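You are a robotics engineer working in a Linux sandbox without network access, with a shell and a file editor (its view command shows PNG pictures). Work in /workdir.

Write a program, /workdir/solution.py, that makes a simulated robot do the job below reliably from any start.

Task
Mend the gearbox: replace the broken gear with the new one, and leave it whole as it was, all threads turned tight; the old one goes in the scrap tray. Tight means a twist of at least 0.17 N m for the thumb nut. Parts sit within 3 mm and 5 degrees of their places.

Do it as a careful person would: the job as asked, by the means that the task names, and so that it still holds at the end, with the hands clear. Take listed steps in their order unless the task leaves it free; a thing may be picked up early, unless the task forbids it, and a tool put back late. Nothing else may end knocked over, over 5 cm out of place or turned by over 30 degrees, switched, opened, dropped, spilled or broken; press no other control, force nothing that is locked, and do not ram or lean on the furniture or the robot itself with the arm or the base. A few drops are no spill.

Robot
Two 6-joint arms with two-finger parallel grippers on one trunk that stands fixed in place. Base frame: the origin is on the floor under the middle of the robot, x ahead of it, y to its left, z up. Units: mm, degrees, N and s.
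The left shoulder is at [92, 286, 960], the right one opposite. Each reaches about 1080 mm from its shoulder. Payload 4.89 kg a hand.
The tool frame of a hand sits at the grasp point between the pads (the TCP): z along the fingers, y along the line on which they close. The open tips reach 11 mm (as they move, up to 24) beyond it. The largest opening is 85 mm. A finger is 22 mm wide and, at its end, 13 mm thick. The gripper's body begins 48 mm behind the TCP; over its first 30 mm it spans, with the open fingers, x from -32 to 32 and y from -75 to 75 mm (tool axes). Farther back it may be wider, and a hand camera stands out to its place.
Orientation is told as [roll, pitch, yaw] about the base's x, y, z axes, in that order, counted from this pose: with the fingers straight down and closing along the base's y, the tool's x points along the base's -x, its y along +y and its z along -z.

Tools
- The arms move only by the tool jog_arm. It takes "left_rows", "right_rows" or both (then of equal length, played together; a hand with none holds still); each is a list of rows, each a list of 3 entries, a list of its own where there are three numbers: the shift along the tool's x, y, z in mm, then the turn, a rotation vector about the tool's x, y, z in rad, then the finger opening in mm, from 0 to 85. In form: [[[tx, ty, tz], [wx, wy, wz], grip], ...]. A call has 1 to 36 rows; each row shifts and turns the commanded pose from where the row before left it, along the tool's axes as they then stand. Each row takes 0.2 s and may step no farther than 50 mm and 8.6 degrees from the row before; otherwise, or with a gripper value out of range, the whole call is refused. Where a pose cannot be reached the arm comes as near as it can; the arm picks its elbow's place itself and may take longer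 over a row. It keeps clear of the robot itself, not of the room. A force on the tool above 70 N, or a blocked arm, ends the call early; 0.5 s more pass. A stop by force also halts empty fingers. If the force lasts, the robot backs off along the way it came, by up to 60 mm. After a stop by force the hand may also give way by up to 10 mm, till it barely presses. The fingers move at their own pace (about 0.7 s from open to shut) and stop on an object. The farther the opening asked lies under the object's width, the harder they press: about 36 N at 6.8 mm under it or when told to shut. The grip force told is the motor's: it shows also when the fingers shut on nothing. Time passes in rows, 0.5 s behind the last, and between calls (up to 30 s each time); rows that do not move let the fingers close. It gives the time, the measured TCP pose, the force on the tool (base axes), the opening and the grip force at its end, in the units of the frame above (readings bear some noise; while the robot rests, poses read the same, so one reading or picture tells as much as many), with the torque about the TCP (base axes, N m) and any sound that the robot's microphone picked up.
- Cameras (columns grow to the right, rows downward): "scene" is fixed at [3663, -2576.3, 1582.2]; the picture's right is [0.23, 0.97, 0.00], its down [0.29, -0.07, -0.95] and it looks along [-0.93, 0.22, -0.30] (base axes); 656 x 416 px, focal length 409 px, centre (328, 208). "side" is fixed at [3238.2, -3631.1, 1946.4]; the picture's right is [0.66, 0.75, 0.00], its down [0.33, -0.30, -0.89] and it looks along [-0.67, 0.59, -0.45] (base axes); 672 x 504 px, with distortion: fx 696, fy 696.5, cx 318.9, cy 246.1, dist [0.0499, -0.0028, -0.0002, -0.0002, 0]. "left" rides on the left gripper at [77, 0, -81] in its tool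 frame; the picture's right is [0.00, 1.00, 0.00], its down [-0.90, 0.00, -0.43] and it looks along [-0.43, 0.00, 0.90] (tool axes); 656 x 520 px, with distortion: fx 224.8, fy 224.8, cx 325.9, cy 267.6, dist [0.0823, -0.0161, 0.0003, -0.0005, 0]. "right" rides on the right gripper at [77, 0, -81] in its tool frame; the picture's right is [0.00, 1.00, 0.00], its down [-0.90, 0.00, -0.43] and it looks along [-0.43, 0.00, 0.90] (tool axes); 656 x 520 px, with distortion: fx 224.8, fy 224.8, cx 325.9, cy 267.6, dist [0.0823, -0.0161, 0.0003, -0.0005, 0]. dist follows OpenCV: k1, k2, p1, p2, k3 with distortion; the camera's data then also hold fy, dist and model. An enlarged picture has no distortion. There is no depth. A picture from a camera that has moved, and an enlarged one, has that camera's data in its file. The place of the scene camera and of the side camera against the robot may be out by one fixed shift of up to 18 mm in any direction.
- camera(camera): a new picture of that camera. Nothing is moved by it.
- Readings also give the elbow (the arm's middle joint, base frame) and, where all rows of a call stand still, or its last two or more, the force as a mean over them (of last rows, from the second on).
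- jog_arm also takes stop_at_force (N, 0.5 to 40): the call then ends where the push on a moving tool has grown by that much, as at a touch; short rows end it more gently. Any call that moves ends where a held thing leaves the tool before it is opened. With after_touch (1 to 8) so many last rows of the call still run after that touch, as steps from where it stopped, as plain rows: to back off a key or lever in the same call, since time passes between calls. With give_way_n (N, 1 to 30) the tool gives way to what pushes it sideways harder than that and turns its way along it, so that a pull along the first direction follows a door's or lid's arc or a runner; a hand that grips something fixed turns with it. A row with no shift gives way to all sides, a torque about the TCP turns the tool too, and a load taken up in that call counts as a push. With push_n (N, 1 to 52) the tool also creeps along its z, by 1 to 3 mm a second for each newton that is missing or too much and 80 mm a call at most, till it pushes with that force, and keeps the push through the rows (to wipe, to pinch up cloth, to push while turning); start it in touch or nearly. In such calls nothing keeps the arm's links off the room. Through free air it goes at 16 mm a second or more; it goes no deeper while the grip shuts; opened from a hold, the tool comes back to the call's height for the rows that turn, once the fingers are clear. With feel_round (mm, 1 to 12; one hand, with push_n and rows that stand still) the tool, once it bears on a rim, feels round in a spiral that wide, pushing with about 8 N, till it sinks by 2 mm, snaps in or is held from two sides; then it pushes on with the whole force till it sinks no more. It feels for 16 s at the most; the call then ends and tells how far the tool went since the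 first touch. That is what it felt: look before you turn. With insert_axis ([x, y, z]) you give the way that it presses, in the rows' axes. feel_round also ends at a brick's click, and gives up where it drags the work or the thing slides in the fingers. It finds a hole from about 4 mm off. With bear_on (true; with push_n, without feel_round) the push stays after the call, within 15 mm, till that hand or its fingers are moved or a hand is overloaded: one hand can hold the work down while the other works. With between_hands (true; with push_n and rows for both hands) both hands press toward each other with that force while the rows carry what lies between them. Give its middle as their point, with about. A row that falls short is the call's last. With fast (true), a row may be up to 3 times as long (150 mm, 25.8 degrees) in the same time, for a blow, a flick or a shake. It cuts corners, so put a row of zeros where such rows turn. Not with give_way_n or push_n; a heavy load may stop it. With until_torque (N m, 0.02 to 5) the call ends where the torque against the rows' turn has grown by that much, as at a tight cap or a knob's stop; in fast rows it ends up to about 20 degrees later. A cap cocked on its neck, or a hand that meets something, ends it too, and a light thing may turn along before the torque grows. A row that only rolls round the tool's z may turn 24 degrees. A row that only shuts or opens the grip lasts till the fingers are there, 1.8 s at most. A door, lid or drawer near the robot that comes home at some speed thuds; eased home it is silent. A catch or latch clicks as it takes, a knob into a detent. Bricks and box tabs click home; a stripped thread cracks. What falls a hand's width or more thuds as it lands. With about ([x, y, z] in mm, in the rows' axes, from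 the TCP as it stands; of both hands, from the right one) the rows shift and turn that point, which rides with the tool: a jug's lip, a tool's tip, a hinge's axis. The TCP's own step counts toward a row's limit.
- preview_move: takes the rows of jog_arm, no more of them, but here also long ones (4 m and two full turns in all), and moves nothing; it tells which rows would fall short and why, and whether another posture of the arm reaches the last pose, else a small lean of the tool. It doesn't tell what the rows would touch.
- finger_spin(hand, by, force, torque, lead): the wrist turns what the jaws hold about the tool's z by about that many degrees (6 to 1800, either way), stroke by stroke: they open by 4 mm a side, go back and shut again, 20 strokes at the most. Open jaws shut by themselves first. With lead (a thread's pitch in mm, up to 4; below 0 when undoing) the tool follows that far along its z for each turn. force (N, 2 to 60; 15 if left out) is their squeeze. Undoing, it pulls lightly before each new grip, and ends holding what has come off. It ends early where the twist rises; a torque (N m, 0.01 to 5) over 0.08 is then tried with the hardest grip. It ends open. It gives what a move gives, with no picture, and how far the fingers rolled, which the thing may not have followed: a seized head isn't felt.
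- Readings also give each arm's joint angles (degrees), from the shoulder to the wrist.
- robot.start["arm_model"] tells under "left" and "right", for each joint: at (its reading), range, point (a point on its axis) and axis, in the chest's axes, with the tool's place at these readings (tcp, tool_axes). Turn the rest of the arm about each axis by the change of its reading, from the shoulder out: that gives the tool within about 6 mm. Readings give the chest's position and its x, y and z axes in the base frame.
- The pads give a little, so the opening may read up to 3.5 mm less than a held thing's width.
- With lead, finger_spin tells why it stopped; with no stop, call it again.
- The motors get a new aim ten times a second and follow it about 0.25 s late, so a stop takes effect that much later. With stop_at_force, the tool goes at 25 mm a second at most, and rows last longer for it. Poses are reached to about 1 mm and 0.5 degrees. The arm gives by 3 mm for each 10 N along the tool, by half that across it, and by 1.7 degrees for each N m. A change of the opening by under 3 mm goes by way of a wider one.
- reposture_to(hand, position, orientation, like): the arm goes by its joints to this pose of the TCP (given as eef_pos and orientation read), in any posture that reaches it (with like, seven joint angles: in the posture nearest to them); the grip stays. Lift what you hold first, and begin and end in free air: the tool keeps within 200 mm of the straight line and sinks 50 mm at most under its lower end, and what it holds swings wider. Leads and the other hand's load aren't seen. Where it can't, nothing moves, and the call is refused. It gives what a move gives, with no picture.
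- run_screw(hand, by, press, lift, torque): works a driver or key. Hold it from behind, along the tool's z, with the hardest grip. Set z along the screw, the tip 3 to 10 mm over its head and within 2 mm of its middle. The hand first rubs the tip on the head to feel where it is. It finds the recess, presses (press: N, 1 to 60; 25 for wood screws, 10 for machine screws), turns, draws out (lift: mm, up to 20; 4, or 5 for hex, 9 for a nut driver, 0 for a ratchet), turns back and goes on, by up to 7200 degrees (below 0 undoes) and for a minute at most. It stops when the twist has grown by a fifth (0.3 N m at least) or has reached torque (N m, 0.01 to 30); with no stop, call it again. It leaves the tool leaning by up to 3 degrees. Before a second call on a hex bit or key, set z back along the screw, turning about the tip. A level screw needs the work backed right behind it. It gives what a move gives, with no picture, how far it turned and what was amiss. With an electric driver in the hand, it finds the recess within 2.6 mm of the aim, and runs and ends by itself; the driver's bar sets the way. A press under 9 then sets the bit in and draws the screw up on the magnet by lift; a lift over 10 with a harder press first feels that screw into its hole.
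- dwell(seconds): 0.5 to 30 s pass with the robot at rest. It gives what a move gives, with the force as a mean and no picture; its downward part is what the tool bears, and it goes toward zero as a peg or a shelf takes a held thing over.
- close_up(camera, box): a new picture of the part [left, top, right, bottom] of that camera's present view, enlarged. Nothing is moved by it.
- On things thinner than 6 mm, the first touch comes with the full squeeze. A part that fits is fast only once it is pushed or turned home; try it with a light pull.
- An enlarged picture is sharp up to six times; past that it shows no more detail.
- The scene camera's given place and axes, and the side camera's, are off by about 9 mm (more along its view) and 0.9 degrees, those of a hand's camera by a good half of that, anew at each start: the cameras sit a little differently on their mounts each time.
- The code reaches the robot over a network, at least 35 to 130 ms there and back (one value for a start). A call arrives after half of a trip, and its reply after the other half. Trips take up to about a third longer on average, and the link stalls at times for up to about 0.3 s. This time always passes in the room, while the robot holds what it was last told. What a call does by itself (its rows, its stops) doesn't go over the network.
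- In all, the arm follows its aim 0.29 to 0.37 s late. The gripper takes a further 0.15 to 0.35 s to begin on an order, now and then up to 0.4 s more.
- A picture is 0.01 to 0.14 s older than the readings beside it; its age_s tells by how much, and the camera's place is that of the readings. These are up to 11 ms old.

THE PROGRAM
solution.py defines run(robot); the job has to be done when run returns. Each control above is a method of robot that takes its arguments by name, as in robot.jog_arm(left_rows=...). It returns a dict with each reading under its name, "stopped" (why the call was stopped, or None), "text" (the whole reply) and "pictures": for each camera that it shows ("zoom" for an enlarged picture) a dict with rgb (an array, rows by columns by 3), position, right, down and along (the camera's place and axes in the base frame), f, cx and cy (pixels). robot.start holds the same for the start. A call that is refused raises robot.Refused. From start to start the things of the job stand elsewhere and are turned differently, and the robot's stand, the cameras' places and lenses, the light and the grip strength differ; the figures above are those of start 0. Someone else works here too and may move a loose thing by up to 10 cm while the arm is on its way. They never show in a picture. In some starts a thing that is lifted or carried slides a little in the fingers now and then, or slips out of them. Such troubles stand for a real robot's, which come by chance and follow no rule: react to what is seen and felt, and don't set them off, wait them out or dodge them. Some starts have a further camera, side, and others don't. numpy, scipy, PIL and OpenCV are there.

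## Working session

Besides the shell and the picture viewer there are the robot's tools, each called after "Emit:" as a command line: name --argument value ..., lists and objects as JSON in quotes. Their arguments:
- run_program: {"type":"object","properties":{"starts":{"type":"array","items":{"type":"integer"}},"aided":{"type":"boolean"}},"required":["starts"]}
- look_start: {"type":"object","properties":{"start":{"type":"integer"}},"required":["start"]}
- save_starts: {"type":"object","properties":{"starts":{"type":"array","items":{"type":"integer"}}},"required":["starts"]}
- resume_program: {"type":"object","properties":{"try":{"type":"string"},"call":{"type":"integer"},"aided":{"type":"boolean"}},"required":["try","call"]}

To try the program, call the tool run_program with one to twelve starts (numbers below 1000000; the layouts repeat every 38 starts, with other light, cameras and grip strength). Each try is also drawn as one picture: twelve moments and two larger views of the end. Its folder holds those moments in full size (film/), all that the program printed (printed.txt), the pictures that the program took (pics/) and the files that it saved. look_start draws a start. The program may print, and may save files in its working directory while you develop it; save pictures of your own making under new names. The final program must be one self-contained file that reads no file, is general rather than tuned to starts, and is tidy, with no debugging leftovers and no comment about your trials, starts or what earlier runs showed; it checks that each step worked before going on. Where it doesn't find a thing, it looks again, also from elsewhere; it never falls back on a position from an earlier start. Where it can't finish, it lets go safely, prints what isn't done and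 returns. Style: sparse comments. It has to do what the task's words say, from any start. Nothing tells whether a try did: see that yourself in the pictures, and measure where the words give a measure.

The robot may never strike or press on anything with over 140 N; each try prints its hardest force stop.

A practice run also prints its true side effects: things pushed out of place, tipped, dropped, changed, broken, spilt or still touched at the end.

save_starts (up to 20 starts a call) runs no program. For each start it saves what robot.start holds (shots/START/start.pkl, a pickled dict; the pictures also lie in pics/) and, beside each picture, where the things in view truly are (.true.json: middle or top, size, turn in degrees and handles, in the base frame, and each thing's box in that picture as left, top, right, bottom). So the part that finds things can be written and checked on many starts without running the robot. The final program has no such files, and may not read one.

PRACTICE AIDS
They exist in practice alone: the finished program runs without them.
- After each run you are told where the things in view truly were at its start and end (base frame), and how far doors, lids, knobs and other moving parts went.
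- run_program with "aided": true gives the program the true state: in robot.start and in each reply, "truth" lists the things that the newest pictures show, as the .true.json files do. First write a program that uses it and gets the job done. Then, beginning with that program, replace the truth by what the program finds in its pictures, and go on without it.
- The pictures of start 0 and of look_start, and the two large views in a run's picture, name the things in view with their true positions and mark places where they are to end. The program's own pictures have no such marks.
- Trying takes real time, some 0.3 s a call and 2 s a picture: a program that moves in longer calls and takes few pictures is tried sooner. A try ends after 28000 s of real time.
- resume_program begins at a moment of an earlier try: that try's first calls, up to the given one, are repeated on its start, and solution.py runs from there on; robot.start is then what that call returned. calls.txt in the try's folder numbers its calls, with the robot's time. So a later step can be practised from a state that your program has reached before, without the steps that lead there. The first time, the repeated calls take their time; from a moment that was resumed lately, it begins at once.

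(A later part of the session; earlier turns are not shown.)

```bash
cd /workdir; cat > summ.py <<'E'
import pickle,json,glob
for s in range(38):
    d=pickle.load(open(f'shots/{s}/start.pkl','rb'))
    T={}
    for f in glob.glob(f'shots/{s}/pics/*.true.json'):
        for t in json.load(open(f))['things']:
            c=t.get('centre',t.get('top'))
            T[(t['name'],tuple(c))]=t
    print(s,'L',d['left_eef_pos'],d['left_orientation'],'R',d['right_eef_pos'],d['right_orientation'],d['chest position'],list(d['pictures']))
    for (n,c),t in sorted(T.items()):
        if n!='scrap': print('    ',n,c,t['size'],t['yaw'])
E
python3 summ.py | head -330
```

```text
0 L [646.1, 422.6, 1092.7] [0.0, 0.0, 0.0] R [624.3, -137.8, 1055.8] [0.0, 0.0, 0.0] [-0.0, 0.1, 960.1] ['scene', 'right', 'left', 'side']
     broken gear (850.0, 140.0, 842.0) [47.0, 46.0, 15.0] 0.0
     gear cover (850.0, 140.0, 860.0) [160.0, 48.0, 18.0] 0.0
     leaflet (798.0, 411.0, 873.0) [420.0, 193.0, 265.0] -11.0
     new gear (914.0, 219.0, 747.0) [47.0, 46.0, 15.0] -147.0
     oil can (400.0, 540.0, 833.0) [186.0, 78.0, 186.0] 12.0
     scrap tray (605.0, 118.0, 754.0) [120.0, 100.0, 28.0] 28.0
     small gear (813.0, 140.0, 842.0) [35.0, 34.0, 15.0] 18.0
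     small gear (887.0, 140.0, 842.0) [35.0, 34.0, 15.0] 18.0
     thumb nut (782.0, 140.0, 862.0) [25.0, 25.0, 13.0] 0.0
     thumb nut (918.0, 140.0, 862.0) [25.0, 25.0, 13.0] 0.0
1 L [604.8, 286.9, 1069.9] [0.0, 0.0, 0.0] R [509.4, -234.2, 1153.6] [0.0, 0.0, 0.0] [0.0, 0.3, 960.1] ['scene', 'right', 'left', 'side']
     broken gear (840.0, -50.0, 842.0) [47.0, 46.0, 15.0] -90.0
     gear cover (840.0, -50.0, 860.0) [160.0, 48.0, 18.0] -90.0
     new gear (761.0, -140.0, 747.0) [47.0, 46.0, 15.0] -46.0
     scrap tray (850.0, 109.0, 754.0) [120.0, 100.0, 28.0] 170.0
     small gear (840.0, -87.0, 842.0) [35.0, 34.0, 15.0] -72.0
     small gear (840.0, -14.0, 842.0) [35.0, 34.0, 15.0] -72.0
     thumb nut (840.0, -118.0, 862.0) [25.0, 25.0, 13.0] -90.0
     thumb nut (840.0, 18.0, 862.0) [25.0, 25.0, 13.0] -90.0
2 L [469.1, 306.9, 1137.5] [0.0, 0.0, 0.0] R [531.8, -177.3, 1110.1] [0.1, -0.1, -0.1] [0.1, -0.0, 960.0] ['scene', 'right', 'left', 'side']
     broken gear (840.0, 0.0, 842.0) [47.0, 46.0, 15.0] -90.0
     gear cover (840.0, 0.0, 860.0) [160.0, 48.0, 18.0] -90.0
     new gear (736.0, 105.0, 747.0) [47.0, 46.0, 15.0] 92.0
     small gear (840.0, -37.0, 842.0) [35.0, 34.0, 15.0] -72.0
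     small gear (840.0, 36.0, 842.0) [35.0, 34.0, 15.0] -72.0
     thumb nut (840.0, -68.0, 862.0) [25.0, 25.0, 13.0] -90.0
     thumb nut (840.0, 68.0, 862.0) [25.0, 25.0, 13.0] -90.0
3 L [562.6, 261.7, 1140.6] [0.0, 0.0, 0.0] R [601.0, -326.3, 1089.1] [0.0, 0.0, 0.0] [0.0, 0.2, 960.0] ['scene', 'right', 'left', 'side']
     broken gear (840.0, -50.0, 842.0) [47.0, 46.0, 15.0] -90.0
     gear cover (840.0, -50.0, 860.0) [160.0, 48.0, 18.0] -90.0
     new gear (704.0, -130.0, 747.0) [47.0, 46.0, 15.0] 162.0
     small gear (840.0, -87.0, 842.0) [35.0, 34.0, 15.0] -72.0
     small gear (840.0, -14.0, 842.0) [35.0, 34.0, 15.0] -72.0
     thumb nut (840.0, -118.0, 862.0) [25.0, 25.0, 13.0] -90.0
     thumb nut (840.0, 18.0, 862.0) [25.0, 25.0, 13.0] -90.0
4 L [500.1, 253.1, 1128.1] [0.0, 0.0, 0.0] R [676.0, -369.2, 1060.2] [-0.1, 0.0, 0.0] [-0.0, -0.1, 960.0] ['scene', 'right', 'left', 'side']
     ball dish (838.0, -432.0, 749.0) [72.0, 72.0, 18.0] -84.0
     broken gear (840.0, -50.0, 842.0) [47.0, 46.0, 15.0] -90.0
     gear cover (840.0, -50.0, 860.0) [160.0, 48.0, 18.0] -90.0
     new gear (846.0, -198.0, 747.0) [47.0, 46.0, 15.0] -118.0
     orange ball (838.0, -432.0, 765.0) [43.0, 43.0, 43.0] 179.0
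     small gear (840.0, -87.0, 842.0) [35.0, 34.0, 15.0] -72.0
     small gear (840.0, -14.0, 842.0) [35.0, 34.0, 15.0] -72.0
     thumb nut (840.0, -118.0, 862.0) [25.0, 25.0, 13.0] -90.0
     thumb nut (840.0, 18.0, 862.0) [25.0, 25.0, 13.0] -90.0
5 L [635.8, 315.7, 1062.3] [0.0, 0.0, 0.0] R [528.4, -186.5, 1060.1] [0.0, 0.0, -0.1] [0.0, 0.1, 960.0] ['scene', 'right', 'left', 'side']
     broken gear (790.0, 0.0, 842.0) [47.0, 46.0, 15.0] -90.0
     gear cover (790.0, 0.0, 860.0) [160.0, 48.0, 18.0] -90.0
     new gear (686.0, -95.0, 747.0) [47.0, 46.0, 15.0] 174.0
     scrap tray (938.0, 224.0, 754.0) [120.0, 100.0, 28.0] -91.0
     small gear (790.0, -37.0, 842.0) [35.0, 34.0, 15.0] -72.0
     small gear (790.0, 36.0, 842.0) [35.0, 34.0, 15.0] -72.0
     thumb nut (790.0, -68.0, 862.0) [25.0, 25.0, 13.0] -90.0
     thumb nut (790.0, 68.0, 862.0) [25.0, 25.0, 13.0] -90.0
6 L [540.8, 147.4, 1107.3] [0.0, 0.0, 0.0] R [640.0, -402.2, 1109.0] [-0.1, 0.0, 0.0] [0.1, 0.1, 959.8] ['scene', 'right', 'left', 'side']
     ball dish (877.0, -505.0, 749.0) [72.0, 72.0, 18.0] -57.0
     broken gear (840.0, -150.0, 842.0) [47.0, 46.0, 15.0] -90.0
     gear cover (840.0, -150.0, 860.0) [160.0, 48.0, 18.0] -90.0
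     new gear (727.0, -127.0, 747.0) [47.0, 46.0, 15.0] -101.0
     orange ball (877.0, -505.0, 765.0) [43.0, 43.0, 43.0] -153.0
     small gear (840.0, -187.0, 842.0) [35.0, 34.0, 15.0] -72.0
     small gear (840.0, -114.0, 842.0) [35.0, 34.0, 15.0] -72.0
     thumb nut (840.0, -218.0, 862.0) [25.0, 25.0, 13.0] -90.0
     thumb nut (840.0, -82.0, 862.0) [25.0, 25.0, 13.0] -90.0
7 L [575.7, 205.9, 1082.4] [0.0, 0.0, 0.0] R [576.0, -212.5, 1062.5] [0.0, 0.0, 0.0] [0.0, 0.0, 960.0] ['scene', 'right', 'left', 'side']
     ball dish (747.0, -378.0, 749.0) [72.0, 72.0, 18.0] -94.0
     broken gear (790.0, 0.0, 842.0) [47.0, 46.0, 15.0] -90.0
     gear cover (790.0, 0.0, 860.0) [160.0, 48.0, 18.0] -90.0
     new gear (752.0, -170.0, 747.0) [47.0, 46.0, 15.0] -177.0
     orange ball (747.0, -378.0, 765.0) [43.0, 43.0, 43.0] 169.0
     scrap tray (747.0, 183.0, 754.0) [120.0, 100.0, 28.0] -91.0
     small gear (790.0, -37.0, 842.0) [35.0, 34.0, 15.0] -72.0
     small gear (790.0, 36.0, 842.0) [35.0, 34.0, 15.0] -72.0
     thumb nut (790.0, -68.0, 862.0) [25.0, 25.0, 13.0] -90.0
     thumb nut (790.0, 68.0, 862.0) [25.0, 25.0, 13.0] -90.0
8 L [576.4, 207.8, 1120.1] [0.0, 0.0, 0.0] R [621.4, -272.1, 1086.7] [0.0, 0.0, 0.0] [0.0, 0.1, 960.0] ['scene', 'right', 'left', 'side']
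     ball dish (797.0, -298.0, 749.0) [72.0, 72.0, 18.0] -56.0
     broken gear (790.0, -100.0, 842.0) [47.0, 46.0, 15.0] -90.0
     gear cover (790.0, -100.0, 860.0) [160.0, 48.0, 18.0] -90.0
     new gear (684.0, -88.0, 747.0) [47.0, 46.0, 15.0] -96.0
     orange ball (797.0, -298.0, 765.0) [43.0, 43.0, 43.0] -153.0
     small gear (790.0, -137.0, 842.0) [35.0, 34.0, 15.0] -72.0
     small gear (790.0, -64.0, 842.0) [35.0, 34.0, 15.0] -72.0
     thumb nut (790.0, -168.0, 862.0) [25.0, 25.0, 13.0] -90.0
     thumb nut (790.0, -32.0, 862.0) [25.0, 25.0, 13.0] -90.0
9 L [488.5, 274.8, 1132.7] [0.0, 0.0, 0.0] R [466.5, -86.7, 1147.7] [0.0, 0.0, 0.0] [-0.0, 0.1, 960.1] ['scene', 'right', 'left', 'side']
     broken gear (840.0, 100.0, 842.0) [47.0, 46.0, 15.0] -90.0
     gear cover (840.0, 100.0, 860.0) [160.0, 48.0, 18.0] -90.0
     new gear (755.0, -141.0, 747.0) [47.0, 46.0, 15.0] -125.0
     small gear (840.0, 63.0, 842.0) [35.0, 34.0, 15.0] -72.0
     small gear (840.0, 137.0, 842.0) [35.0, 34.0, 15.0] -72.0
     thumb nut (840.0, 32.0, 862.0) [25.0, 25.0, 13.0] -90.0
     thumb nut (840.0, 168.0, 862.0) [25.0, 25.0, 13.0] -90.0
10 L [524.3, 198.5, 1086.6] [0.0, 0.0, -0.1] R [599.4, -317.6, 1143.9] [0.0, 0.0, 0.0] [0.1, 0.0, 960.0] ['scene', 'right', 'left', 'side']
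     broken gear (790.0, -100.0, 842.0) [47.0, 46.0, 15.0] -90.0
     gear cover (790.0, -100.0, 860.0) [160.0, 48.0, 18.0] -90.0
     new gear (682.0, -145.0, 747.0) [47.0, 46.0, 15.0] 117.0
     small gear (790.0, -137.0, 842.0) [35.0, 34.0, 15.0] -72.0
     small gear (790.0, -64.0, 842.0) [35.0, 34.0, 15.0] -72.0
     thumb nut (790.0, -168.0, 862.0) [25.0, 25.0, 13.0] -90.0
     thumb nut (790.0, -32.0, 862.0) [25.0, 25.0, 13.0] -90.0
11 L [540.5, 148.7, 1139.4] [0.0, 0.0, 0.0] R [597.4, -255.2, 1110.6] [0.0, 0.0, 0.0] [-0.1, -0.1, 960.0] ['scene', 'right', 'left', 'side']
     broken gear (790.0, -100.0, 842.0) [47.0, 46.0, 15.0] -90.0
     gear cover (790.0, -100.0, 860.0) [160.0, 48.0, 18.0] -90.0
     new gear (696.0, -53.0, 747.0) [47.0, 46.0, 15.0] 127.0
     orange ball (755.0, -480.0, 765.0) [43.0, 43.0, 43.0] -155.0
     scrap tray (750.0, 172.0, 754.0) [120.0, 100.0, 28.0] -60.0
     small gear (790.0, -137.0, 842.0) [35.0, 34.0, 15.0] -72.0
     small gear (790.0, -64.0, 842.0) [35.0, 34.0, 15.0] -72.0
     thumb nut (790.0, -168.0, 862.0) [25.0, 25.0, 13.0] -90.0
     thumb nut (790.0, -32.0, 862.0) [25.0, 25.0, 13.0] -90.0
12 L [525.0, 317.5, 1097.6] [0.0, 0.0, 0.0] R [526.2, -192.7, 1094.6] [0.0, 0.0, 0.0] [0.0, 0.1, 959.8] ['scene', 'right', 'left', 'side']
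     broken gear (790.0, 50.0, 842.0) [47.0, 46.0, 15.0] -90.0
     gear cover (790.0, 50.0, 860.0) [160.0, 48.0, 18.0] -90.0
     new gear (894.0, -127.0, 747.0) [47.0, 46.0, 15.0] -21.0
     small gear (790.0, 13.0, 842.0) [35.0, 34.0, 15.0] -72.0
     small gear (790.0, 87.0, 842.0) [35.0, 34.0, 15.0] -72.0
     thumb nut (790.0, -18.0, 862.0) [25.0, 25.0, 13.0] -90.0
     thumb nut (790.0, 118.0, 862.0) [25.0, 25.0, 13.0] -90.0
13 L [525.3, 195.4, 1130.4] [0.0, 0.0, 0.0] R [494.1, -264.8, 1148.0] [0.0, 0.0, 0.0] [-0.1, 0.1, 960.1] ['scene', 'right', 'left', 'side']
     broken gear (840.0, -50.0, 842.0) [47.0, 46.0, 15.0] -90.0
     gear cover (840.0, -50.0, 860.0) [160.0, 48.0, 18.0] -90.0
     new gear (735.0, -173.0, 747.0) [47.0, 46.0, 15.0] -83.0
     small gear (840.0, -87.0, 842.0) [35.0, 34.0, 15.0] -72.0
     small gear (840.0, -13.0, 842.0) [35.0, 34.0, 15.0] -72.0
     thumb nut (840.0, -118.0, 862.0) [25.0, 25.0, 13.0] -90.0
     thumb nut (840.0, 18.0, 862.0) [25.0, 25.0, 13.0] -90.0
14 L [617.5, 314.6, 1052.2] [0.0, 0.0, 0.0] R [650.1, -288.7, 1108.1] [0.0, 0.0, 0.0] [-0.0, -0.0, 960.0] ['scene', 'right', 'left', 'side']
     ball dish (756.0, -294.0, 749.0) [72.0, 72.0, 18.0] -83.0
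     broken gear (790.0, -50.0, 842.0) [47.0, 46.0, 15.0] -90.0
     gear cover (790.0, -50.0, 860.0) [160.0, 48.0, 18.0] -90.0
     new gear (894.0, -247.0, 747.0) [47.0, 46.0, 15.0] 131.0
     orange ball (756.0, -294.0, 765.0) [43.0, 43.0, 43.0] -179.0
     scrap tray (835.0, 237.0, 754.0) [120.0, 100.0, 28.0] -76.0
     small gear (790.0, -87.0, 842.0) [35.0, 34.0, 15.0] -72.0
     small gear (790.0, -14.0, 842.0) [35.0, 34.0, 15.0] -72.0
     thumb nut (790.0, -118.0, 862.0) [25.0, 25.0, 13.0] -90.0
     thumb nut (790.0, 18.0, 862.0) [25.0, 25.0, 13.0] -90.0
15 L [645.3, 292.7, 1046.7] [0.0, 0.0, 0.0] R [513.4, -224.7, 1103.7] [0.0, 0.0, -0.1] [0.1, -0.1, 959.9] ['scene', 'right', 'left', 'side']
     broken gear (840.0, 0.0, 842.0) [47.0, 46.0, 15.0] -90.0
     gear cover (840.0, 0.0, 860.0) [160.0, 48.0, 18.0] -90.0
     new gear (1020.0, 145.0, 747.0) [47.0, 46.0, 15.0] 172.0
     scrap tray (867.0, 206.0, 754.0) [120.0, 100.0, 28.0] -116.0
     small gear (840.0, -37.0, 842.0) [35.0, 34.0, 15.0] -72.0
     small gear (840.0, 36.0, 842.0) [35.0, 34.0, 15.0] -72.0
     thumb nut (840.0, -68.0, 862.0) [25.0, 25.0, 13.0] -90.0
     thumb nut (840.0, 68.0, 862.0) [25.0, 25.0, 13.0] -90.0
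16 L [518.9, 211.8, 1096.2] [0.0, 0.0, -0.1] R [601.2, -282.6, 1083.8] [0.0, 0.0, -0.1] [-0.3, -0.0, 959.9] ['scene', 'right', 'left', 'side']
     ball dish (867.0, -328.0, 749.0) [72.0, 72.0, 18.0] -83.0
     broken gear (790.0, 0.0, 842.0) [47.0, 46.0, 15.0] -90.0
     gear cover (790.0, 0.0, 860.0) [160.0, 48.0, 18.0] -90.0
     new gear (690.0, -227.0, 747.0) [47.0, 46.0, 15.0] 128.0
     orange ball (867.0, -328.0, 765.0) [43.0, 43.0, 43.0] -180.0
     scrap tray (750.0, 229.0, 754.0) [120.0, 100.0, 28.0] -77.0
     small gear (790.0, -37.0, 842.0) [35.0, 34.0, 15.0] -72.0
     small gear (790.0, 36.0, 842.0) [35.0, 34.0, 15.0] -72.0
     thumb nut (790.0, -68.0, 862.0) [25.0, 25.0, 13.0] -90.0
     thumb nut (790.0, 68.0, 862.0) [25.0, 25.0, 13.0] -90.0
17 L [606.5, 226.8, 1126.2] [0.0, 0.0, 0.0] R [534.5, -168.7, 1074.9] [0.0, 0.0, 0.0] [-0.0, -0.1, 960.1] ['scene', 'right', 'left', 'side']
     ball dish (763.0, -275.0, 749.0) [72.0, 72.0, 18.0] -116.0
     broken gear (790.0, 0.0, 842.0) [47.0, 46.0, 15.0] -90.0
     gear cover (790.0, 0.0, 860.0) [160.0, 48.0, 18.0] -90.0
     new gear (878.0, -167.0, 747.0) [47.0, 46.0, 15.0] -11.0
     orange ball (763.0, -275.0, 765.0) [43.0, 43.0, 43.0] 147.0
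     scrap tray (834.0, 241.0, 754.0) [120.0, 100.0, 28.0] -77.0
     small gear (790.0, -37.0, 842.0) [35.0, 34.0, 15.0] -72.0
     small gear (790.0, 37.0, 842.0) [35.0, 34.0, 15.0] -72.0
     thumb nut (790.0, -68.0, 862.0) [25.0, 25.0, 13.0] -90.0
     thumb nut (790.0, 68.0, 862.0) [25.0, 25.0, 13.0] -90.0
18 L [518.4, 213.2, 1126.6] [0.0, 0.0, -0.1] R [640.7, -315.6, 1126.9] [0.0, 0.0, 0.0] [0.2, 0.1, 960.2] ['scene', 'right', 'left', 'side']
     broken gear (840.0, -50.0, 842.0) [47.0, 46.0, 15.0] -90.0
     gear cover (840.0, -50.0, 860.0) [160.0, 48.0, 18.0] -90.0
     new gear (726.0, -100.0, 747.0) [47.0, 46.0, 15.0] 39.0
     orange ball (898.0, -374.0, 765.0) [43.0, 43.0, 43.0] -160.0
     small gear (840.0, -87.0, 842.0) [35.0, 34.0, 15.0] -72.0
     small gear (840.0, -14.0, 842.0) [35.0, 34.0, 15.0] -72.0
     thumb nut (840.0, -118.0, 862.0) [25.0, 25.0, 13.0] -90.0
     thumb nut (840.0, 18.0, 862.0) [25.0, 25.0, 13.0] -90.0
19 L [631.8, 232.9, 1095.2] [0.0, 0.0, 0.0] R [587.3, -390.8, 1089.8] [-0.1, 0.0, 0.0] [-0.0, 0.0, 959.9] ['scene', 'right', 'left', 'side']
     ball dish (741.0, -473.0, 749.0) [72.0, 72.0, 18.0] -87.0
     broken gear (790.0, -100.0, 842.0) [47.0, 46.0, 15.0] -90.0
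     gear cover (790.0, -100.0, 860.0) [160.0, 48.0, 18.0] -90.0
     new gear (770.0, -245.0, 747.0) [47.0, 46.0, 15.0] -101.0
     orange ball (741.0, -473.0, 765.0) [43.0, 43.0, 43.0] 176.0
     small gear (790.0, -137.0, 842.0) [35.0, 34.0, 15.0] -72.0
     small gear (790.0, -64.0, 842.0) [35.0, 34.0, 15.0] -72.0
     thumb nut (790.0, -168.0, 862.0) [25.0, 25.0, 13.0] -90.0
     thumb nut (790.0, -32.0, 862.0) [25.0, 25.0, 13.0] -90.0
20 L [494.6, 263.7, 1121.6] [0.0, 0.0, 0.0] R [607.9, -276.0, 1144.9] [0.0, 0.0, 0.0] [0.1, -0.2, 959.8] ['scene', 'right', 'left', 'side']
     broken gear (790.0, 0.0, 842.0) [47.0, 46.0, 15.0] -90.0
     gear cover (790.0, 0.0, 860.0) [160.0, 48.0, 18.0] -90.0
     new gear (782.0, -145.0, 747.0) [47.0, 46.0, 15.0] -97.0
     scrap tray (729.0, 199.0, 754.0) [120.0, 100.0, 28.0] -94.0
     small gear (790.0, -37.0, 842.0) [35.0, 34.0, 15.0] -72.0
     small gear (790.0, 36.0, 842.0) [35.0, 34.0, 15.0] -72.0
     thumb nut (790.0, -68.0, 862.0) [25.0, 25.0, 13.0] -90.0
     thumb nut (790.0, 68.0, 862.0) [25.0, 25.0, 13.0] -90.0
21 L [592.4, 231.4, 1139.4] [0.0, 0.0, 0.0] R [539.7, -249.6, 1098.6] [0.0, 0.0, 0.0] [0.1, -0.0, 960.0] ['scene', 'right', 'left', 'side']
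     broken gear (790.0, -100.0, 842.0) [47.0, 46.0, 15.0] -90.0
     gear cover (790.0, -100.0, 860.0) [160.0, 48.0, 18.0] -90.0
     new gear (708.0, -264.0, 747.0) [47.0, 46.0, 15.0] 173.0
     small gear (790.0, -137.0, 842.0) [35.0, 34.0, 15.0] -72.0
     small gear (790.0, -64.0, 842.0) [35.0, 34.0, 15.0] -72.0
     thumb nut (790.0, -168.0, 862.0) [25.0, 25.0, 13.0] -90.0
     thumb nut (790.0, -32.0, 862.0) [25.0, 25.0, 13.0] -90.0
22 L [595.2, 410.1, 1061.3] [0.0, 0.0, 0.0] R [547.3, -119.5, 1087.0] [0.1, 0.0, -0.1] [0.2, 0.2, 960.0] ['scene', 'right', 'left', 'side']
     broken gear (840.0, 50.0, 842.0) [47.0, 46.0, 15.0] -90.0
     gear cover (840.0, 50.0, 860.0) [160.0, 48.0, 18.0] -90.0
     new gear (692.0, 210.0, 747.0) [47.0, 46.0, 15.0] -165.0
     small gear (840.0, 13.0, 842.0) [35.0, 34.0, 15.0] -72.0
     small gear (840.0, 86.0, 842.0) [35.0, 34.0, 15.0] -72.0
     thumb nut (840.0, -18.0, 862.0) [25.0, 25.0, 13.0] -90.0
     thumb nut (840.0, 118.0, 862.0) [25.0, 25.0, 13.0] -90.0
23 L [529.3, 184.1, 1141.5] [0.0, 0.0, 0.0] R [522.9, -201.3, 1097.9] [0.0, 0.0, -0.1] [-0.0, -0.1, 960.0] ['scene', 'right', 'left', 'side']
     ball dish (748.0, -270.0, 749.0) [72.0, 72.0, 18.0] -75.0
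     broken gear (790.0, 0.0, 842.0) [47.0, 46.0, 15.0] -90.0
     gear cover (790.0, 0.0, 860.0) [160.0, 48.0, 18.0] -90.0
     new gear (883.0, -201.0, 747.0) [47.0, 46.0, 15.0] 0.0
     orange ball (748.0, -270.0, 765.0) [43.0, 43.0, 43.0] -172.0
     small gear (790.0, -37.0, 842.0) [35.0, 34.0, 15.0] -72.0
     small gear (790.0, 36.0, 842.0) [35.0, 34.0, 15.0] -72.0
     thumb nut (790.0, -68.0, 862.0) [25.0, 25.0, 13.0] -90.0
     thumb nut (790.0, 68.0, 862.0) [25.0, 25.0, 13.0] -90.0
24 L [532.8, 372.1, 1049.4] [0.0, 0.0, 0.0] R [533.1, -172.8, 1075.8] [0.0, 0.0, 0.0] [-0.2, 0.1, 960.0] ['scene', 'right', 'left', 'side']
     ball dish (809.0, -231.0, 749.0) [72.0, 72.0, 18.0] -65.0
     broken gear (790.0, 50.0, 842.0) [47.0, 46.0, 15.0] -90.0
     gear cover (790.0, 50.0, 860.0) [160.0, 48.0, 18.0] -90.0
     new gear (707.0, 23.0, 747.0) [47.0, 46.0, 15.0] -111.0
     orange ball (809.0, -231.0, 765.0) [43.0, 43.0, 43.0] -162.0
     scrap tray (769.0, 289.0, 754.0) [120.0, 100.0, 28.0] -121.0
     small gear (790.0, 13.0, 842.0) [35.0, 34.0, 15.0] -72.0
     small gear (790.0, 87.0, 842.0) [35.0, 34.0, 15.0] -72.0
     thumb nut (790.0, -18.0, 862.0) [25.0, 25.0, 13.0] -90.0
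     thumb nut (790.0, 118.0, 862.0) [25.0, 25.0, 13.0] -90.0
25 L [531.8, 176.5, 1115.3] [0.0, 0.0, 0.0] R [628.7, -354.2, 1071.7] [0.0, 0.0, 0.0] [-0.2, 0.1, 960.1] ['scene', 'right', 'left', 'side']
     ball dish (885.0, -309.0, 749.0) [72.0, 72.0, 18.0] -72.0
     broken gear (840.0, -50.0, 842.0) [47.0, 46.0, 15.0] -90.0
     gear cover (840.0, -50.0, 860.0) [160.0, 48.0, 18.0] -90.0
     new gear (736.0, -171.0, 747.0) [47.0, 46.0, 15.0] -12.0
     orange ball (885.0, -309.0, 765.0) [43.0, 43.0, 43.0] -169.0
     small gear (840.0, -87.0, 842.0) [35.0, 34.0, 15.0] -72.0
     small gear (840.0, -13.0, 842.0) [35.0, 34.0, 15.0] -72.0
     thumb nut (840.0, -118.0, 862.0) [25.0, 25.0, 13.0] -90.0
     thumb nut (840.0, 18.0, 862.0) [25.0, 25.0, 13.0] -90.0
26 L [522.3, 203.6, 1132.2] [0.0, 0.0, 0.0] R [666.2, -393.6, 1069.5] [-0.1, 0.0, 0.0] [-0.1, -0.0, 960.2] ['scene', 'right', 'left', 'side']
     ball dish (812.0, -352.0, 749.0) [72.0, 72.0, 18.0] -102.0
     broken gear (840.0, -150.0, 842.0) [47.0, 46.0, 15.0] -90.0
     gear cover (840.0, -150.0, 860.0) [160.0, 48.0, 18.0] -90.0
     new gear (710.0, -152.0, 747.0) [47.0, 46.0, 15.0] 1.0
     orange ball (812.0, -352.0, 765.0) [43.0, 43.0, 43.0] 161.0
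     small gear (840.0, -187.0, 842.0) [35.0, 34.0, 15.0] -72.0
     small gear (840.0, -114.0, 842.0) [35.0, 34.0, 15.0] -72.0
     thumb nut (840.0, -218.0, 862.0) [25.0, 25.0, 13.0] -90.0
     thumb nut (840.0, -82.0, 862.0) [25.0, 25.0, 13.0] -90.0
27 L [521.5, 205.3, 1097.9] [0.0, 0.0, 0.0] R [535.5, -165.2, 1110.5] [0.1, -0.1, -0.1] [0.1, -0.1, 960.1] ['scene', 'right', 'left', 'side']
     broken gear (790.0, 0.0, 842.0) [47.0, 46.0, 15.0] -90.0
     gear cover (790.0, 0.0, 860.0) [160.0, 48.0, 18.0] -90.0
     new gear (838.0, -144.0, 747.0) [47.0, 46.0, 15.0] 94.0
     small gear (790.0, -37.0, 842.0) [35.0, 34.0, 15.0] -72.0
     small gear (790.0, 36.0, 842.0) [35.0, 34.0, 15.0] -72.0
     thumb nut (790.0, -68.0, 862.0) [25.0, 25.0, 13.0] -90.0
     thumb nut (790.0, 68.0, 862.0) [25.0, 25.0, 13.0] -90.0
28 L [544.8, 347.7, 1128.2] [0.0, 0.0, 0.0] R [546.8, -123.0, 1130.3] [0.0, 0.0, 0.0] [0.0, 0.1, 959.9] ['scene', 'right', 'left', 'side']
     broken gear (840.0, 50.0, 842.0) [47.0, 46.0, 15.0] -90.0
     gear cover (840.0, 50.0, 860.0) [160.0, 48.0, 18.0] -90.0
     new gear (700.0, 216.0, 747.0) [47.0, 46.0, 15.0] 100.0
     small gear (840.0, 13.0, 842.0) [35.0, 34.0, 15.0] -72.0
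     thumb nut (840.0, -18.0, 862.0) [25.0, 25.0, 13.0] -90.0
29 L [650.3, 398.3, 1100.2] [0.0, 0.0, 0.0] R [535.3, -166.4, 1124.2] [0.0, 0.0, 0.0] [-0.0, 0.0, 959.8] ['scene', 'right', 'left', 'side']
     broken gear (790.0, 50.0, 842.0) [47.0, 46.0, 15.0] -90.0
     gear cover (790.0, 50.0, 860.0) [160.0, 48.0, 18.0] -90.0
     new gear (654.0, -197.0, 747.0) [47.0, 46.0, 15.0] 71.0
     scrap tray (804.0, 357.0, 754.0) [120.0, 100.0, 28.0] -91.0
     small gear (790.0, 13.0, 842.0) [35.0, 34.0, 15.0] -72.0
     small gear (790.0, 87.0, 842.0) [35.0, 34.0, 15.0] -72.0
     thumb nut (790.0, -18.0, 862.0) [25.0, 25.0, 13.0] -90.0
     thumb nut (790.0, 118.0, 862.0) [25.0, 25.0, 13.0] -90.0
30 L [578.6, 255.1, 1083.9] [0.0, 0.0, 0.0] R [509.7, -233.3, 1100.6] [0.0, 0.0, -0.1] [-0.1, 0.1, 959.8] ['scene', 'right', 'left', 'side']
     broken gear (840.0, -50.0, 842.0) [47.0, 46.0, 15.0] -90.0
     gear cover (840.0, -50.0, 860.0) [160.0, 48.0, 18.0] -90.0
     new gear (777.0, -190.0, 747.0) [47.0, 46.0, 15.0] 64.0
     scrap tray (813.0, 129.0, 754.0) [120.0, 100.0, 28.0] -59.0
     small gear (840.0, -87.0, 842.0) [35.0, 34.0, 15.0] -72.0
     small gear (840.0, -14.0, 842.0) [35.0, 34.0, 15.0] -72.0
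     thumb nut (840.0, -118.0, 862.0) [25.0, 25.0, 13.0] -90.0
     thumb nut (840.0, 18.0, 862.0) [25.0, 25.0, 13.0] -90.0
31 L [575.5, 232.9, 1048.5] [0.0, 0.0, 0.0] R [517.9, -214.5, 1110.7] [0.1, 0.0, -0.1] [-0.1, 0.0, 960.0] ['scene', 'right', 'left', 'side']
     broken gear (790.0, 0.0, 842.0) [47.0, 46.0, 15.0] -90.0
     gear cover (790.0, 0.0, 860.0) [160.0, 48.0, 18.0] -90.0
     new gear (737.0, -206.0, 747.0) [47.0, 46.0, 15.0] 40.0
     scrap tray (777.0, 215.0, 754.0) [120.0, 100.0, 28.0] -87.0
     small gear (790.0, -37.0, 842.0) [35.0, 34.0, 15.0] -72.0
     small gear (790.0, 36.0, 842.0) [35.0, 34.0, 15.0] -72.0
     thumb nut (790.0, -68.0, 862.0) [25.0, 25.0, 13.0] -90.0
     thumb nut (790.0, 68.0, 862.0) [25.0, 25.0, 13.0] -90.0
32 L [567.8, 231.2, 1099.7] [0.0, 0.0, 0.0] R [495.6, -261.7, 1155.7] [0.0, 0.0, 0.0] [0.1, -0.1, 959.9] ['scene', 'right', 'left', 'side']
     broken gear (790.0, -100.0, 842.0) [47.0, 46.0, 15.0] -90.0
     gear cover (790.0, -100.0, 860.0) [160.0, 48.0, 18.0] -90.0
     new gear (718.0, -139.0, 747.0) [47.0, 46.0, 15.0] 124.0
     scrap tray (735.0, 126.0, 754.0) [120.0, 100.0, 28.0] -107.0
     small gear (790.0, -137.0, 842.0) [35.0, 34.0, 15.0] -72.0
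     small gear (790.0, -64.0, 842.0) [35.0, 34.0, 15.0] -72.0
     thumb nut (790.0, -168.0, 862.0) [25.0, 25.0, 13.0] -90.0
     thumb nut (790.0, -32.0, 862.0) [25.0, 25.0, 13.0] -90.0
33 L [657.9, 284.4, 1071.4] [0.0, 0.0, 0.0] R [502.9, -247.3, 1104.7] [0.0, 0.0, -0.1] [-0.1, -0.1, 960.1] ['scene', 'right', 'left', 'side']
     broken gear (840.0, 0.0, 842.0) [47.0, 46.0, 15.0] -90.0
     gear cover (840.0, 0.0, 860.0) [160.0, 48.0, 18.0] -90.0
     new gear (822.0, -205.0, 747.0) [47.0, 46.0, 15.0] -150.0
     scrap tray (793.0, 190.0, 754.0) [120.0, 100.0, 28.0] -104.0
     small gear (840.0, -37.0, 842.0) [35.0, 34.0, 15.0] -72.0
     small gear (840.0, 36.0, 842.0) [35.0, 34.0, 15.0] -72.0
     thumb nut (840.0, -68.0, 862.0) [25.0, 25.0, 13.0] -90.0
     thumb nut (840.0, 68.0, 862.0) [25.0, 25.0, 13.0] -90.0
34 L [653.5, 316.1, 1081.1] [0.0, 0.0, 0.0] R [542.1, -142.0, 1065.7] [0.0, 0.0, -0.1] [-0.1, 0.1, 960.1] ['scene', 'right', 'left', 'side']
     broken gear (790.0, 0.0, 842.0) [47.0, 46.0, 15.0] -90.0
     gear cover (790.0, 0.0, 860.0) [160.0, 48.0, 18.0] -90.0
     new gear (856.0, -196.0, 747.0) [47.0, 46.0, 15.0] 158.0
     scrap tray (801.0, 307.0, 754.0) [120.0, 100.0, 28.0] -96.0
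     small gear (790.0, -37.0, 842.0) [35.0, 34.0, 15.0] -72.0
     small gear (790.0, 36.0, 842.0) [35.0, 34.0, 15.0] -72.0
     thumb nut (790.0, -68.0, 862.0) [25.0, 25.0, 13.0] -90.0
     thumb nut (790.0, 68.0, 862.0) [25.0, 25.0, 13.0] -90.0
35 L [535.0, 167.4, 1054.7] [0.0, 0.0, 0.0] R [542.8, -269.2, 1109.0] [0.0, 0.0, -0.1] [-0.1, 0.2, 960.0] ['scene', 'right', 'left', 'side']
     broken gear (790.0, -50.0, 842.0) [47.0, 46.0, 15.0] -90.0
     gear cover (790.0, -50.0, 860.0) [160.0, 48.0, 18.0] -90.0
     new gear (693.0, -297.0, 747.0) [47.0, 46.0, 15.0] -89.0
     scrap tray (808.0, 206.0, 754.0) [120.0, 100.0, 28.0] -107.0
     small gear (790.0, -14.0, 842.0) [35.0, 34.0, 15.0] -72.0
     thumb nut (790.0, -118.0, 862.0) [25.0, 25.0, 13.0] -90.0Exception ignored on flushing sys.stdout:
BrokenPipeError: [Errno 32] Broken pipe
```

```bash
cd /workdir; python3 summ.py | tail -28; mkdir -p v; cat > mont.py <<'E'
import sys,cv2,numpy as np
def mont(files,out,cols=3,scale=1.0,labels=None):
    ims=[]
    for i,f in enumerate(files):
        im=cv2.imread(f) if isinstance(f,str) else f.copy()
        if scale!=1: im=cv2.resize(im,None,fx=scale,fy=scale,interpolation=cv2.INTER_AREA if scale<1 else cv2.INTER_CUBIC)
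        t=labels[i] if labels else (f[-28:] if isinstance(f,str) else str(i))
        cv2.putText(im,t,(4,14),0,0.5,(0,255,255),1)
        ims.append(im)
    h=max(i.shape[0] for i in ims); w=max(i.shape[1] for i in ims)
    rows=-(-len(ims)//cols)
    M=np.zeros((rows*h,cols*w,3),np.uint8)
    for k,im in enumerate(ims): M[k//cols*h:k//cols*h+im.shape[0],k%cols*w:k%cols*w+im.shape[1]]=im
    cv2.imwrite(out,M)
if __name__=='__main__':
    mont(sys.argv[4:],sys.argv[1],int(sys.argv[2]),float(sys.argv[3]))
E
python3 mont.py v/a.png 3 0.9 shots/{1,5,7}/pics/000_left.png shots/{1,5,7}/pics/000_right.png;  python3 mont.py v/b.png 3 0.9 shots/{15,22,36}/pics/000_left.png shots/{15,22,36}/pics/000_right.png
```

```text
     small gear (790.0, 36.0, 842.0) [35.0, 34.0, 15.0] -72.0
     thumb nut (790.0, -68.0, 862.0) [25.0, 25.0, 13.0] -90.0
     thumb nut (790.0, 68.0, 862.0) [25.0, 25.0, 13.0] -90.0
35 L [535.0, 167.4, 1054.7] [0.0, 0.0, 0.0] R [542.8, -269.2, 1109.0] [0.0, 0.0, -0.1] [-0.1, 0.2, 960.0] ['scene', 'right', 'left', 'side']
     broken gear (790.0, -50.0, 842.0) [47.0, 46.0, 15.0] -90.0
     gear cover (790.0, -50.0, 860.0) [160.0, 48.0, 18.0] -90.0
     new gear (693.0, -297.0, 747.0) [47.0, 46.0, 15.0] -89.0
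     scrap tray (808.0, 206.0, 754.0) [120.0, 100.0, 28.0] -107.0
     small gear (790.0, -14.0, 842.0) [35.0, 34.0, 15.0] -72.0
     thumb nut (790.0, -118.0, 862.0) [25.0, 25.0, 13.0] -90.0
     thumb nut (790.0, 18.0, 862.0) [25.0, 25.0, 13.0] -90.0
36 L [474.2, 299.3, 1134.6] [0.0, 0.0, 0.0] R [531.2, -178.9, 1086.5] [0.0, 0.0, 0.0] [-0.0, -0.1, 960.0] ['scene', 'right', 'left', 'side']
     broken gear (840.0, 50.0, 842.0) [47.0, 46.0, 15.0] -90.0
     gear cover (840.0, 50.0, 860.0) [160.0, 48.0, 18.0] -90.0
     new gear (867.0, -95.0, 747.0) [47.0, 46.0, 15.0] 17.0
     small gear (840.0, 13.0, 842.0) [35.0, 34.0, 15.0] -72.0
     thumb nut (840.0, -18.0, 862.0) [25.0, 25.0, 13.0] -90.0
     thumb nut (840.0, 118.0, 862.0) [25.0, 25.0, 13.0] -90.0
37 L [595.4, 276.2, 1116.8] [0.0, 0.0, 0.0] R [559.5, -224.3, 1046.4] [0.0, 0.0, 0.0] [-0.1, -0.1, 960.0] ['scene', 'right', 'left', 'side']
     ball dish (811.0, -262.0, 749.0) [72.0, 72.0, 18.0] -84.0
     broken gear (840.0, -50.0, 842.0) [47.0, 46.0, 15.0] -90.0
     gear cover (840.0, -50.0, 860.0) [160.0, 48.0, 18.0] -90.0
     new gear (729.0, -48.0, 747.0) [47.0, 46.0, 15.0] 155.0
     orange ball (811.0, -262.0, 765.0) [43.0, 43.0, 43.0] 179.0
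     small gear (840.0, -87.0, 842.0) [35.0, 34.0, 15.0] -72.0
     small gear (840.0, -14.0, 842.0) [35.0, 34.0, 15.0] -72.0
     thumb nut (840.0, -118.0, 862.0) [25.0, 25.0, 13.0] -90.0
     thumb nut (840.0, 18.0, 862.0) [25.0, 25.0, 13.0] -90.0
```

View /workdir/v/a.png

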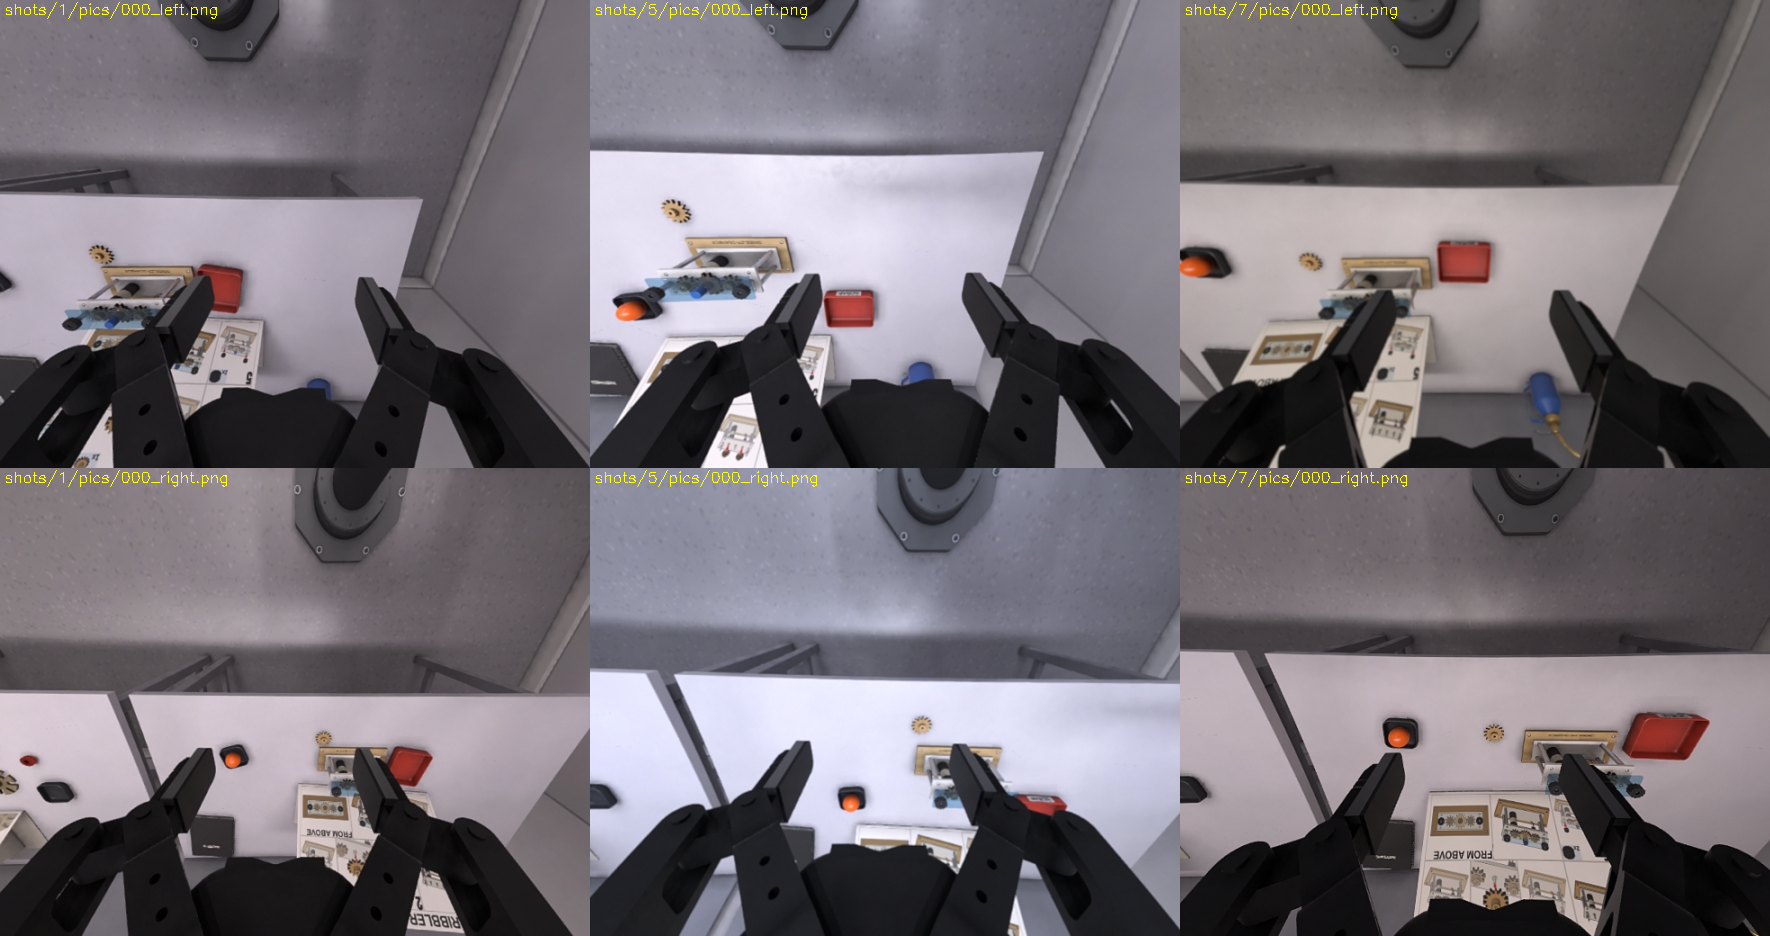

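View /workdir/v/b.png

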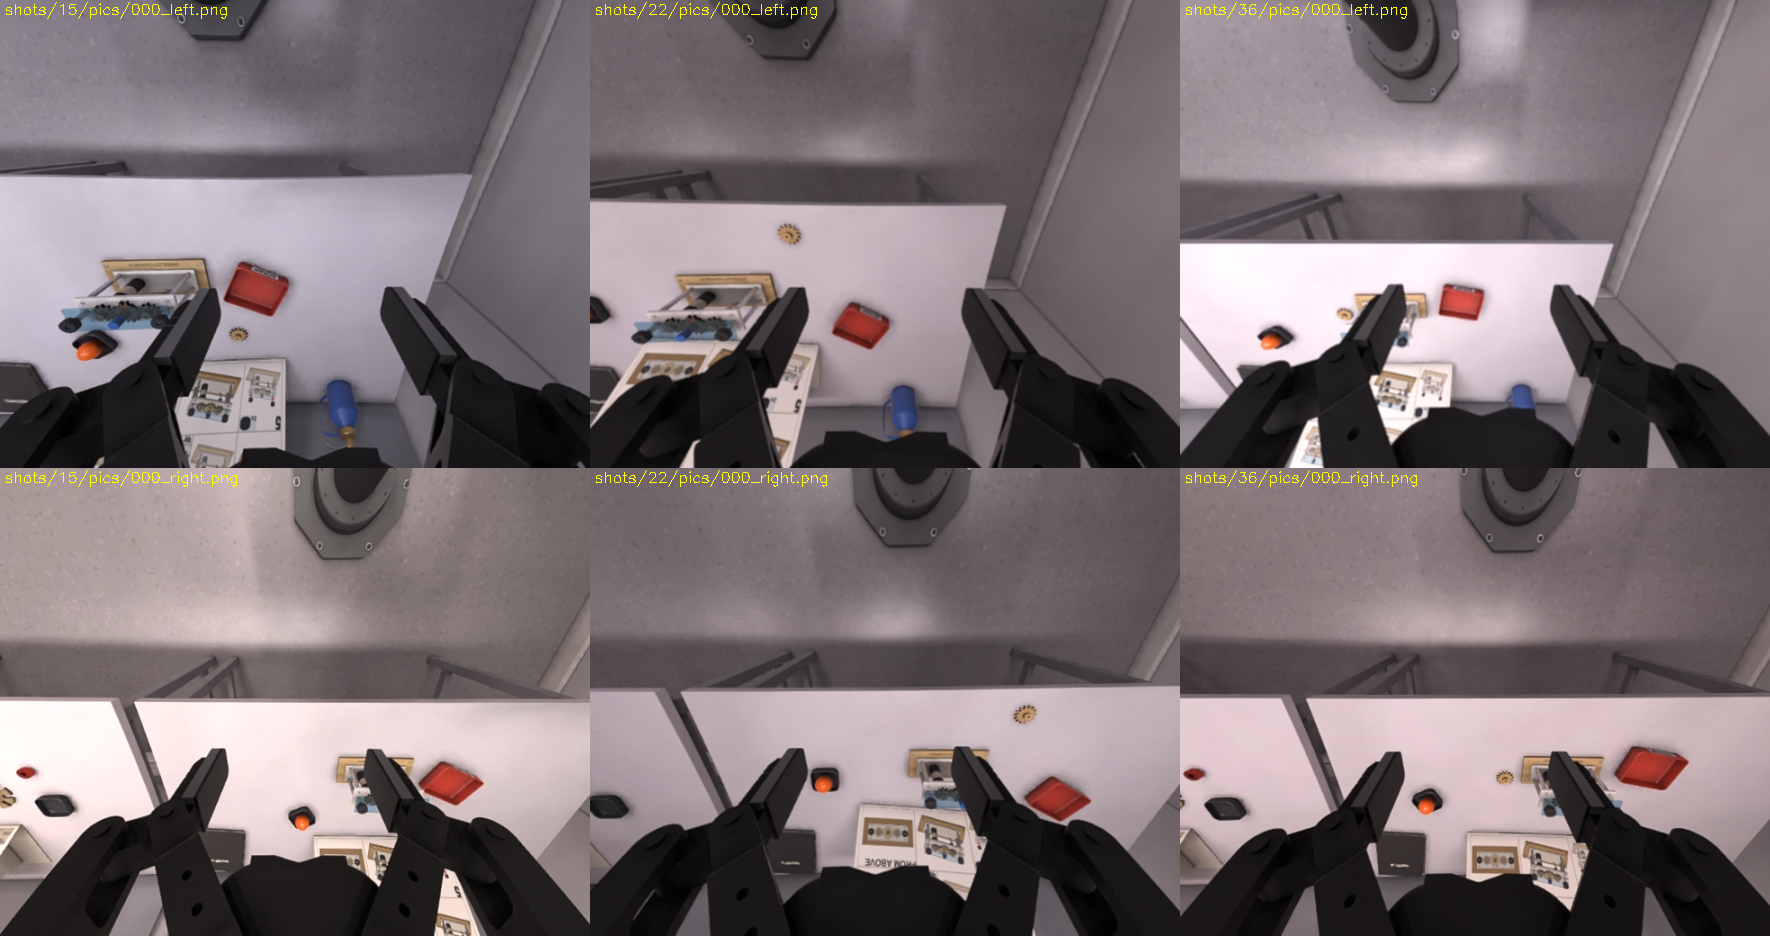

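```bash
cd /workdir; cat > lib0.py <<'E'
import numpy as np, cv2, math, pickle
from scipy.spatial.transform import Rotation as Rot
DOWN=np.diag([-1.,1.,-1.])
def ori(roll=0,pitch=0,yaw=0):
    return Rot.from_euler('xyz',[roll,pitch,yaw],degrees=True).as_matrix()@DOWN
class Arm:
    def __init__(s,robot,side):
        s.r=robot; s.side=side; s.last=robot.start
        s.p=np.array(robot.start[side+'_eef_pos'],float); s.R=ori(*robot.start[side+'_orientation']); s.g=85.
    def go(s,p=None,R=None,g=None,step=40.,**kw):
        p=s.p if p is None else np.array(p,float); R=s.R if R is None else R; g=s.g if g is None else g
        rv=Rot.from_matrix(s.R.T@R).as_rotvec()
        n=max(1,int(math.ceil(np.linalg.norm(p-s.p)/step)),int(math.ceil(np.degrees(np.linalg.norm(rv))/8)))
        rows=[];Rc=s.R.copy()
        for i in range(n):
            rows.append([list(map(float,Rc.T@(p-s.p)/n)),list(map(float,rv/n)),float(g)])
            Rc=Rc@Rot.from_rotvec(rv/n).as_matrix()
        for i in range(0,n,36):
            o=s.r.jog_arm(**{s.side+'_rows':rows[i:i+36]},**kw)
        s.p=p;s.R=R;s.g=g;s.last=o
        print(s.side,'goal',np.round(p,1),'at',o[s.side+'_eef_pos'],o[s.side+'_orientation'],'F',o[s.side+'_ft_force'],'w',o[s.side+'_gripper_width'],o['stopped'],list(o.get('pictures',{})))
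        return o
E
cat lib0.py > solution.py; cat >> solution.py <<'E'
def run(robot):
    T={t['name']:t for t in robot.start['truth']}
    print(robot.start['truth'])
    c=np.array(T['gear cover']['centre'])
    a=Arm(robot,'right')
    o=a.go([c[0]-60,c[1],1050]); print(o['text']); print({k:v for k,v in o.items() if k not in('pictures','text','truth')})
    o=robot.camera(camera='right'); print(o['text'])
    robot.close_up(camera='right',box=[200,150,460,356])
    a.go([c[0]-60,c[1],1000],ori(0,-40,0))
    robot.camera(camera='right')
    robot.close_up(camera='right',box=[200,150,460,356])
    robot.close_up(camera='right',box=[100,50,560,414])
    a.go([c[0],c[1],930],ori(0,0,0))
    robot.camera(camera='right')
    robot.close_up(camera='right',box=[200,150,460,356])
    a.go([c[0]+30,c[1],930],ori(0,25.5,0))
    robot.camera(camera='right')
    robot.close_up(camera='right',box=[200,150,460,356])
    a.go([c[0]-100,c[1],930],ori(0,0,0))
    a.go([c[0]-100,c[1],860],ori(0,-45,0))
    robot.camera(camera='right')
    robot.close_up(camera='right',box=[200,150,460,356])
E
```

```text
(no output)
```

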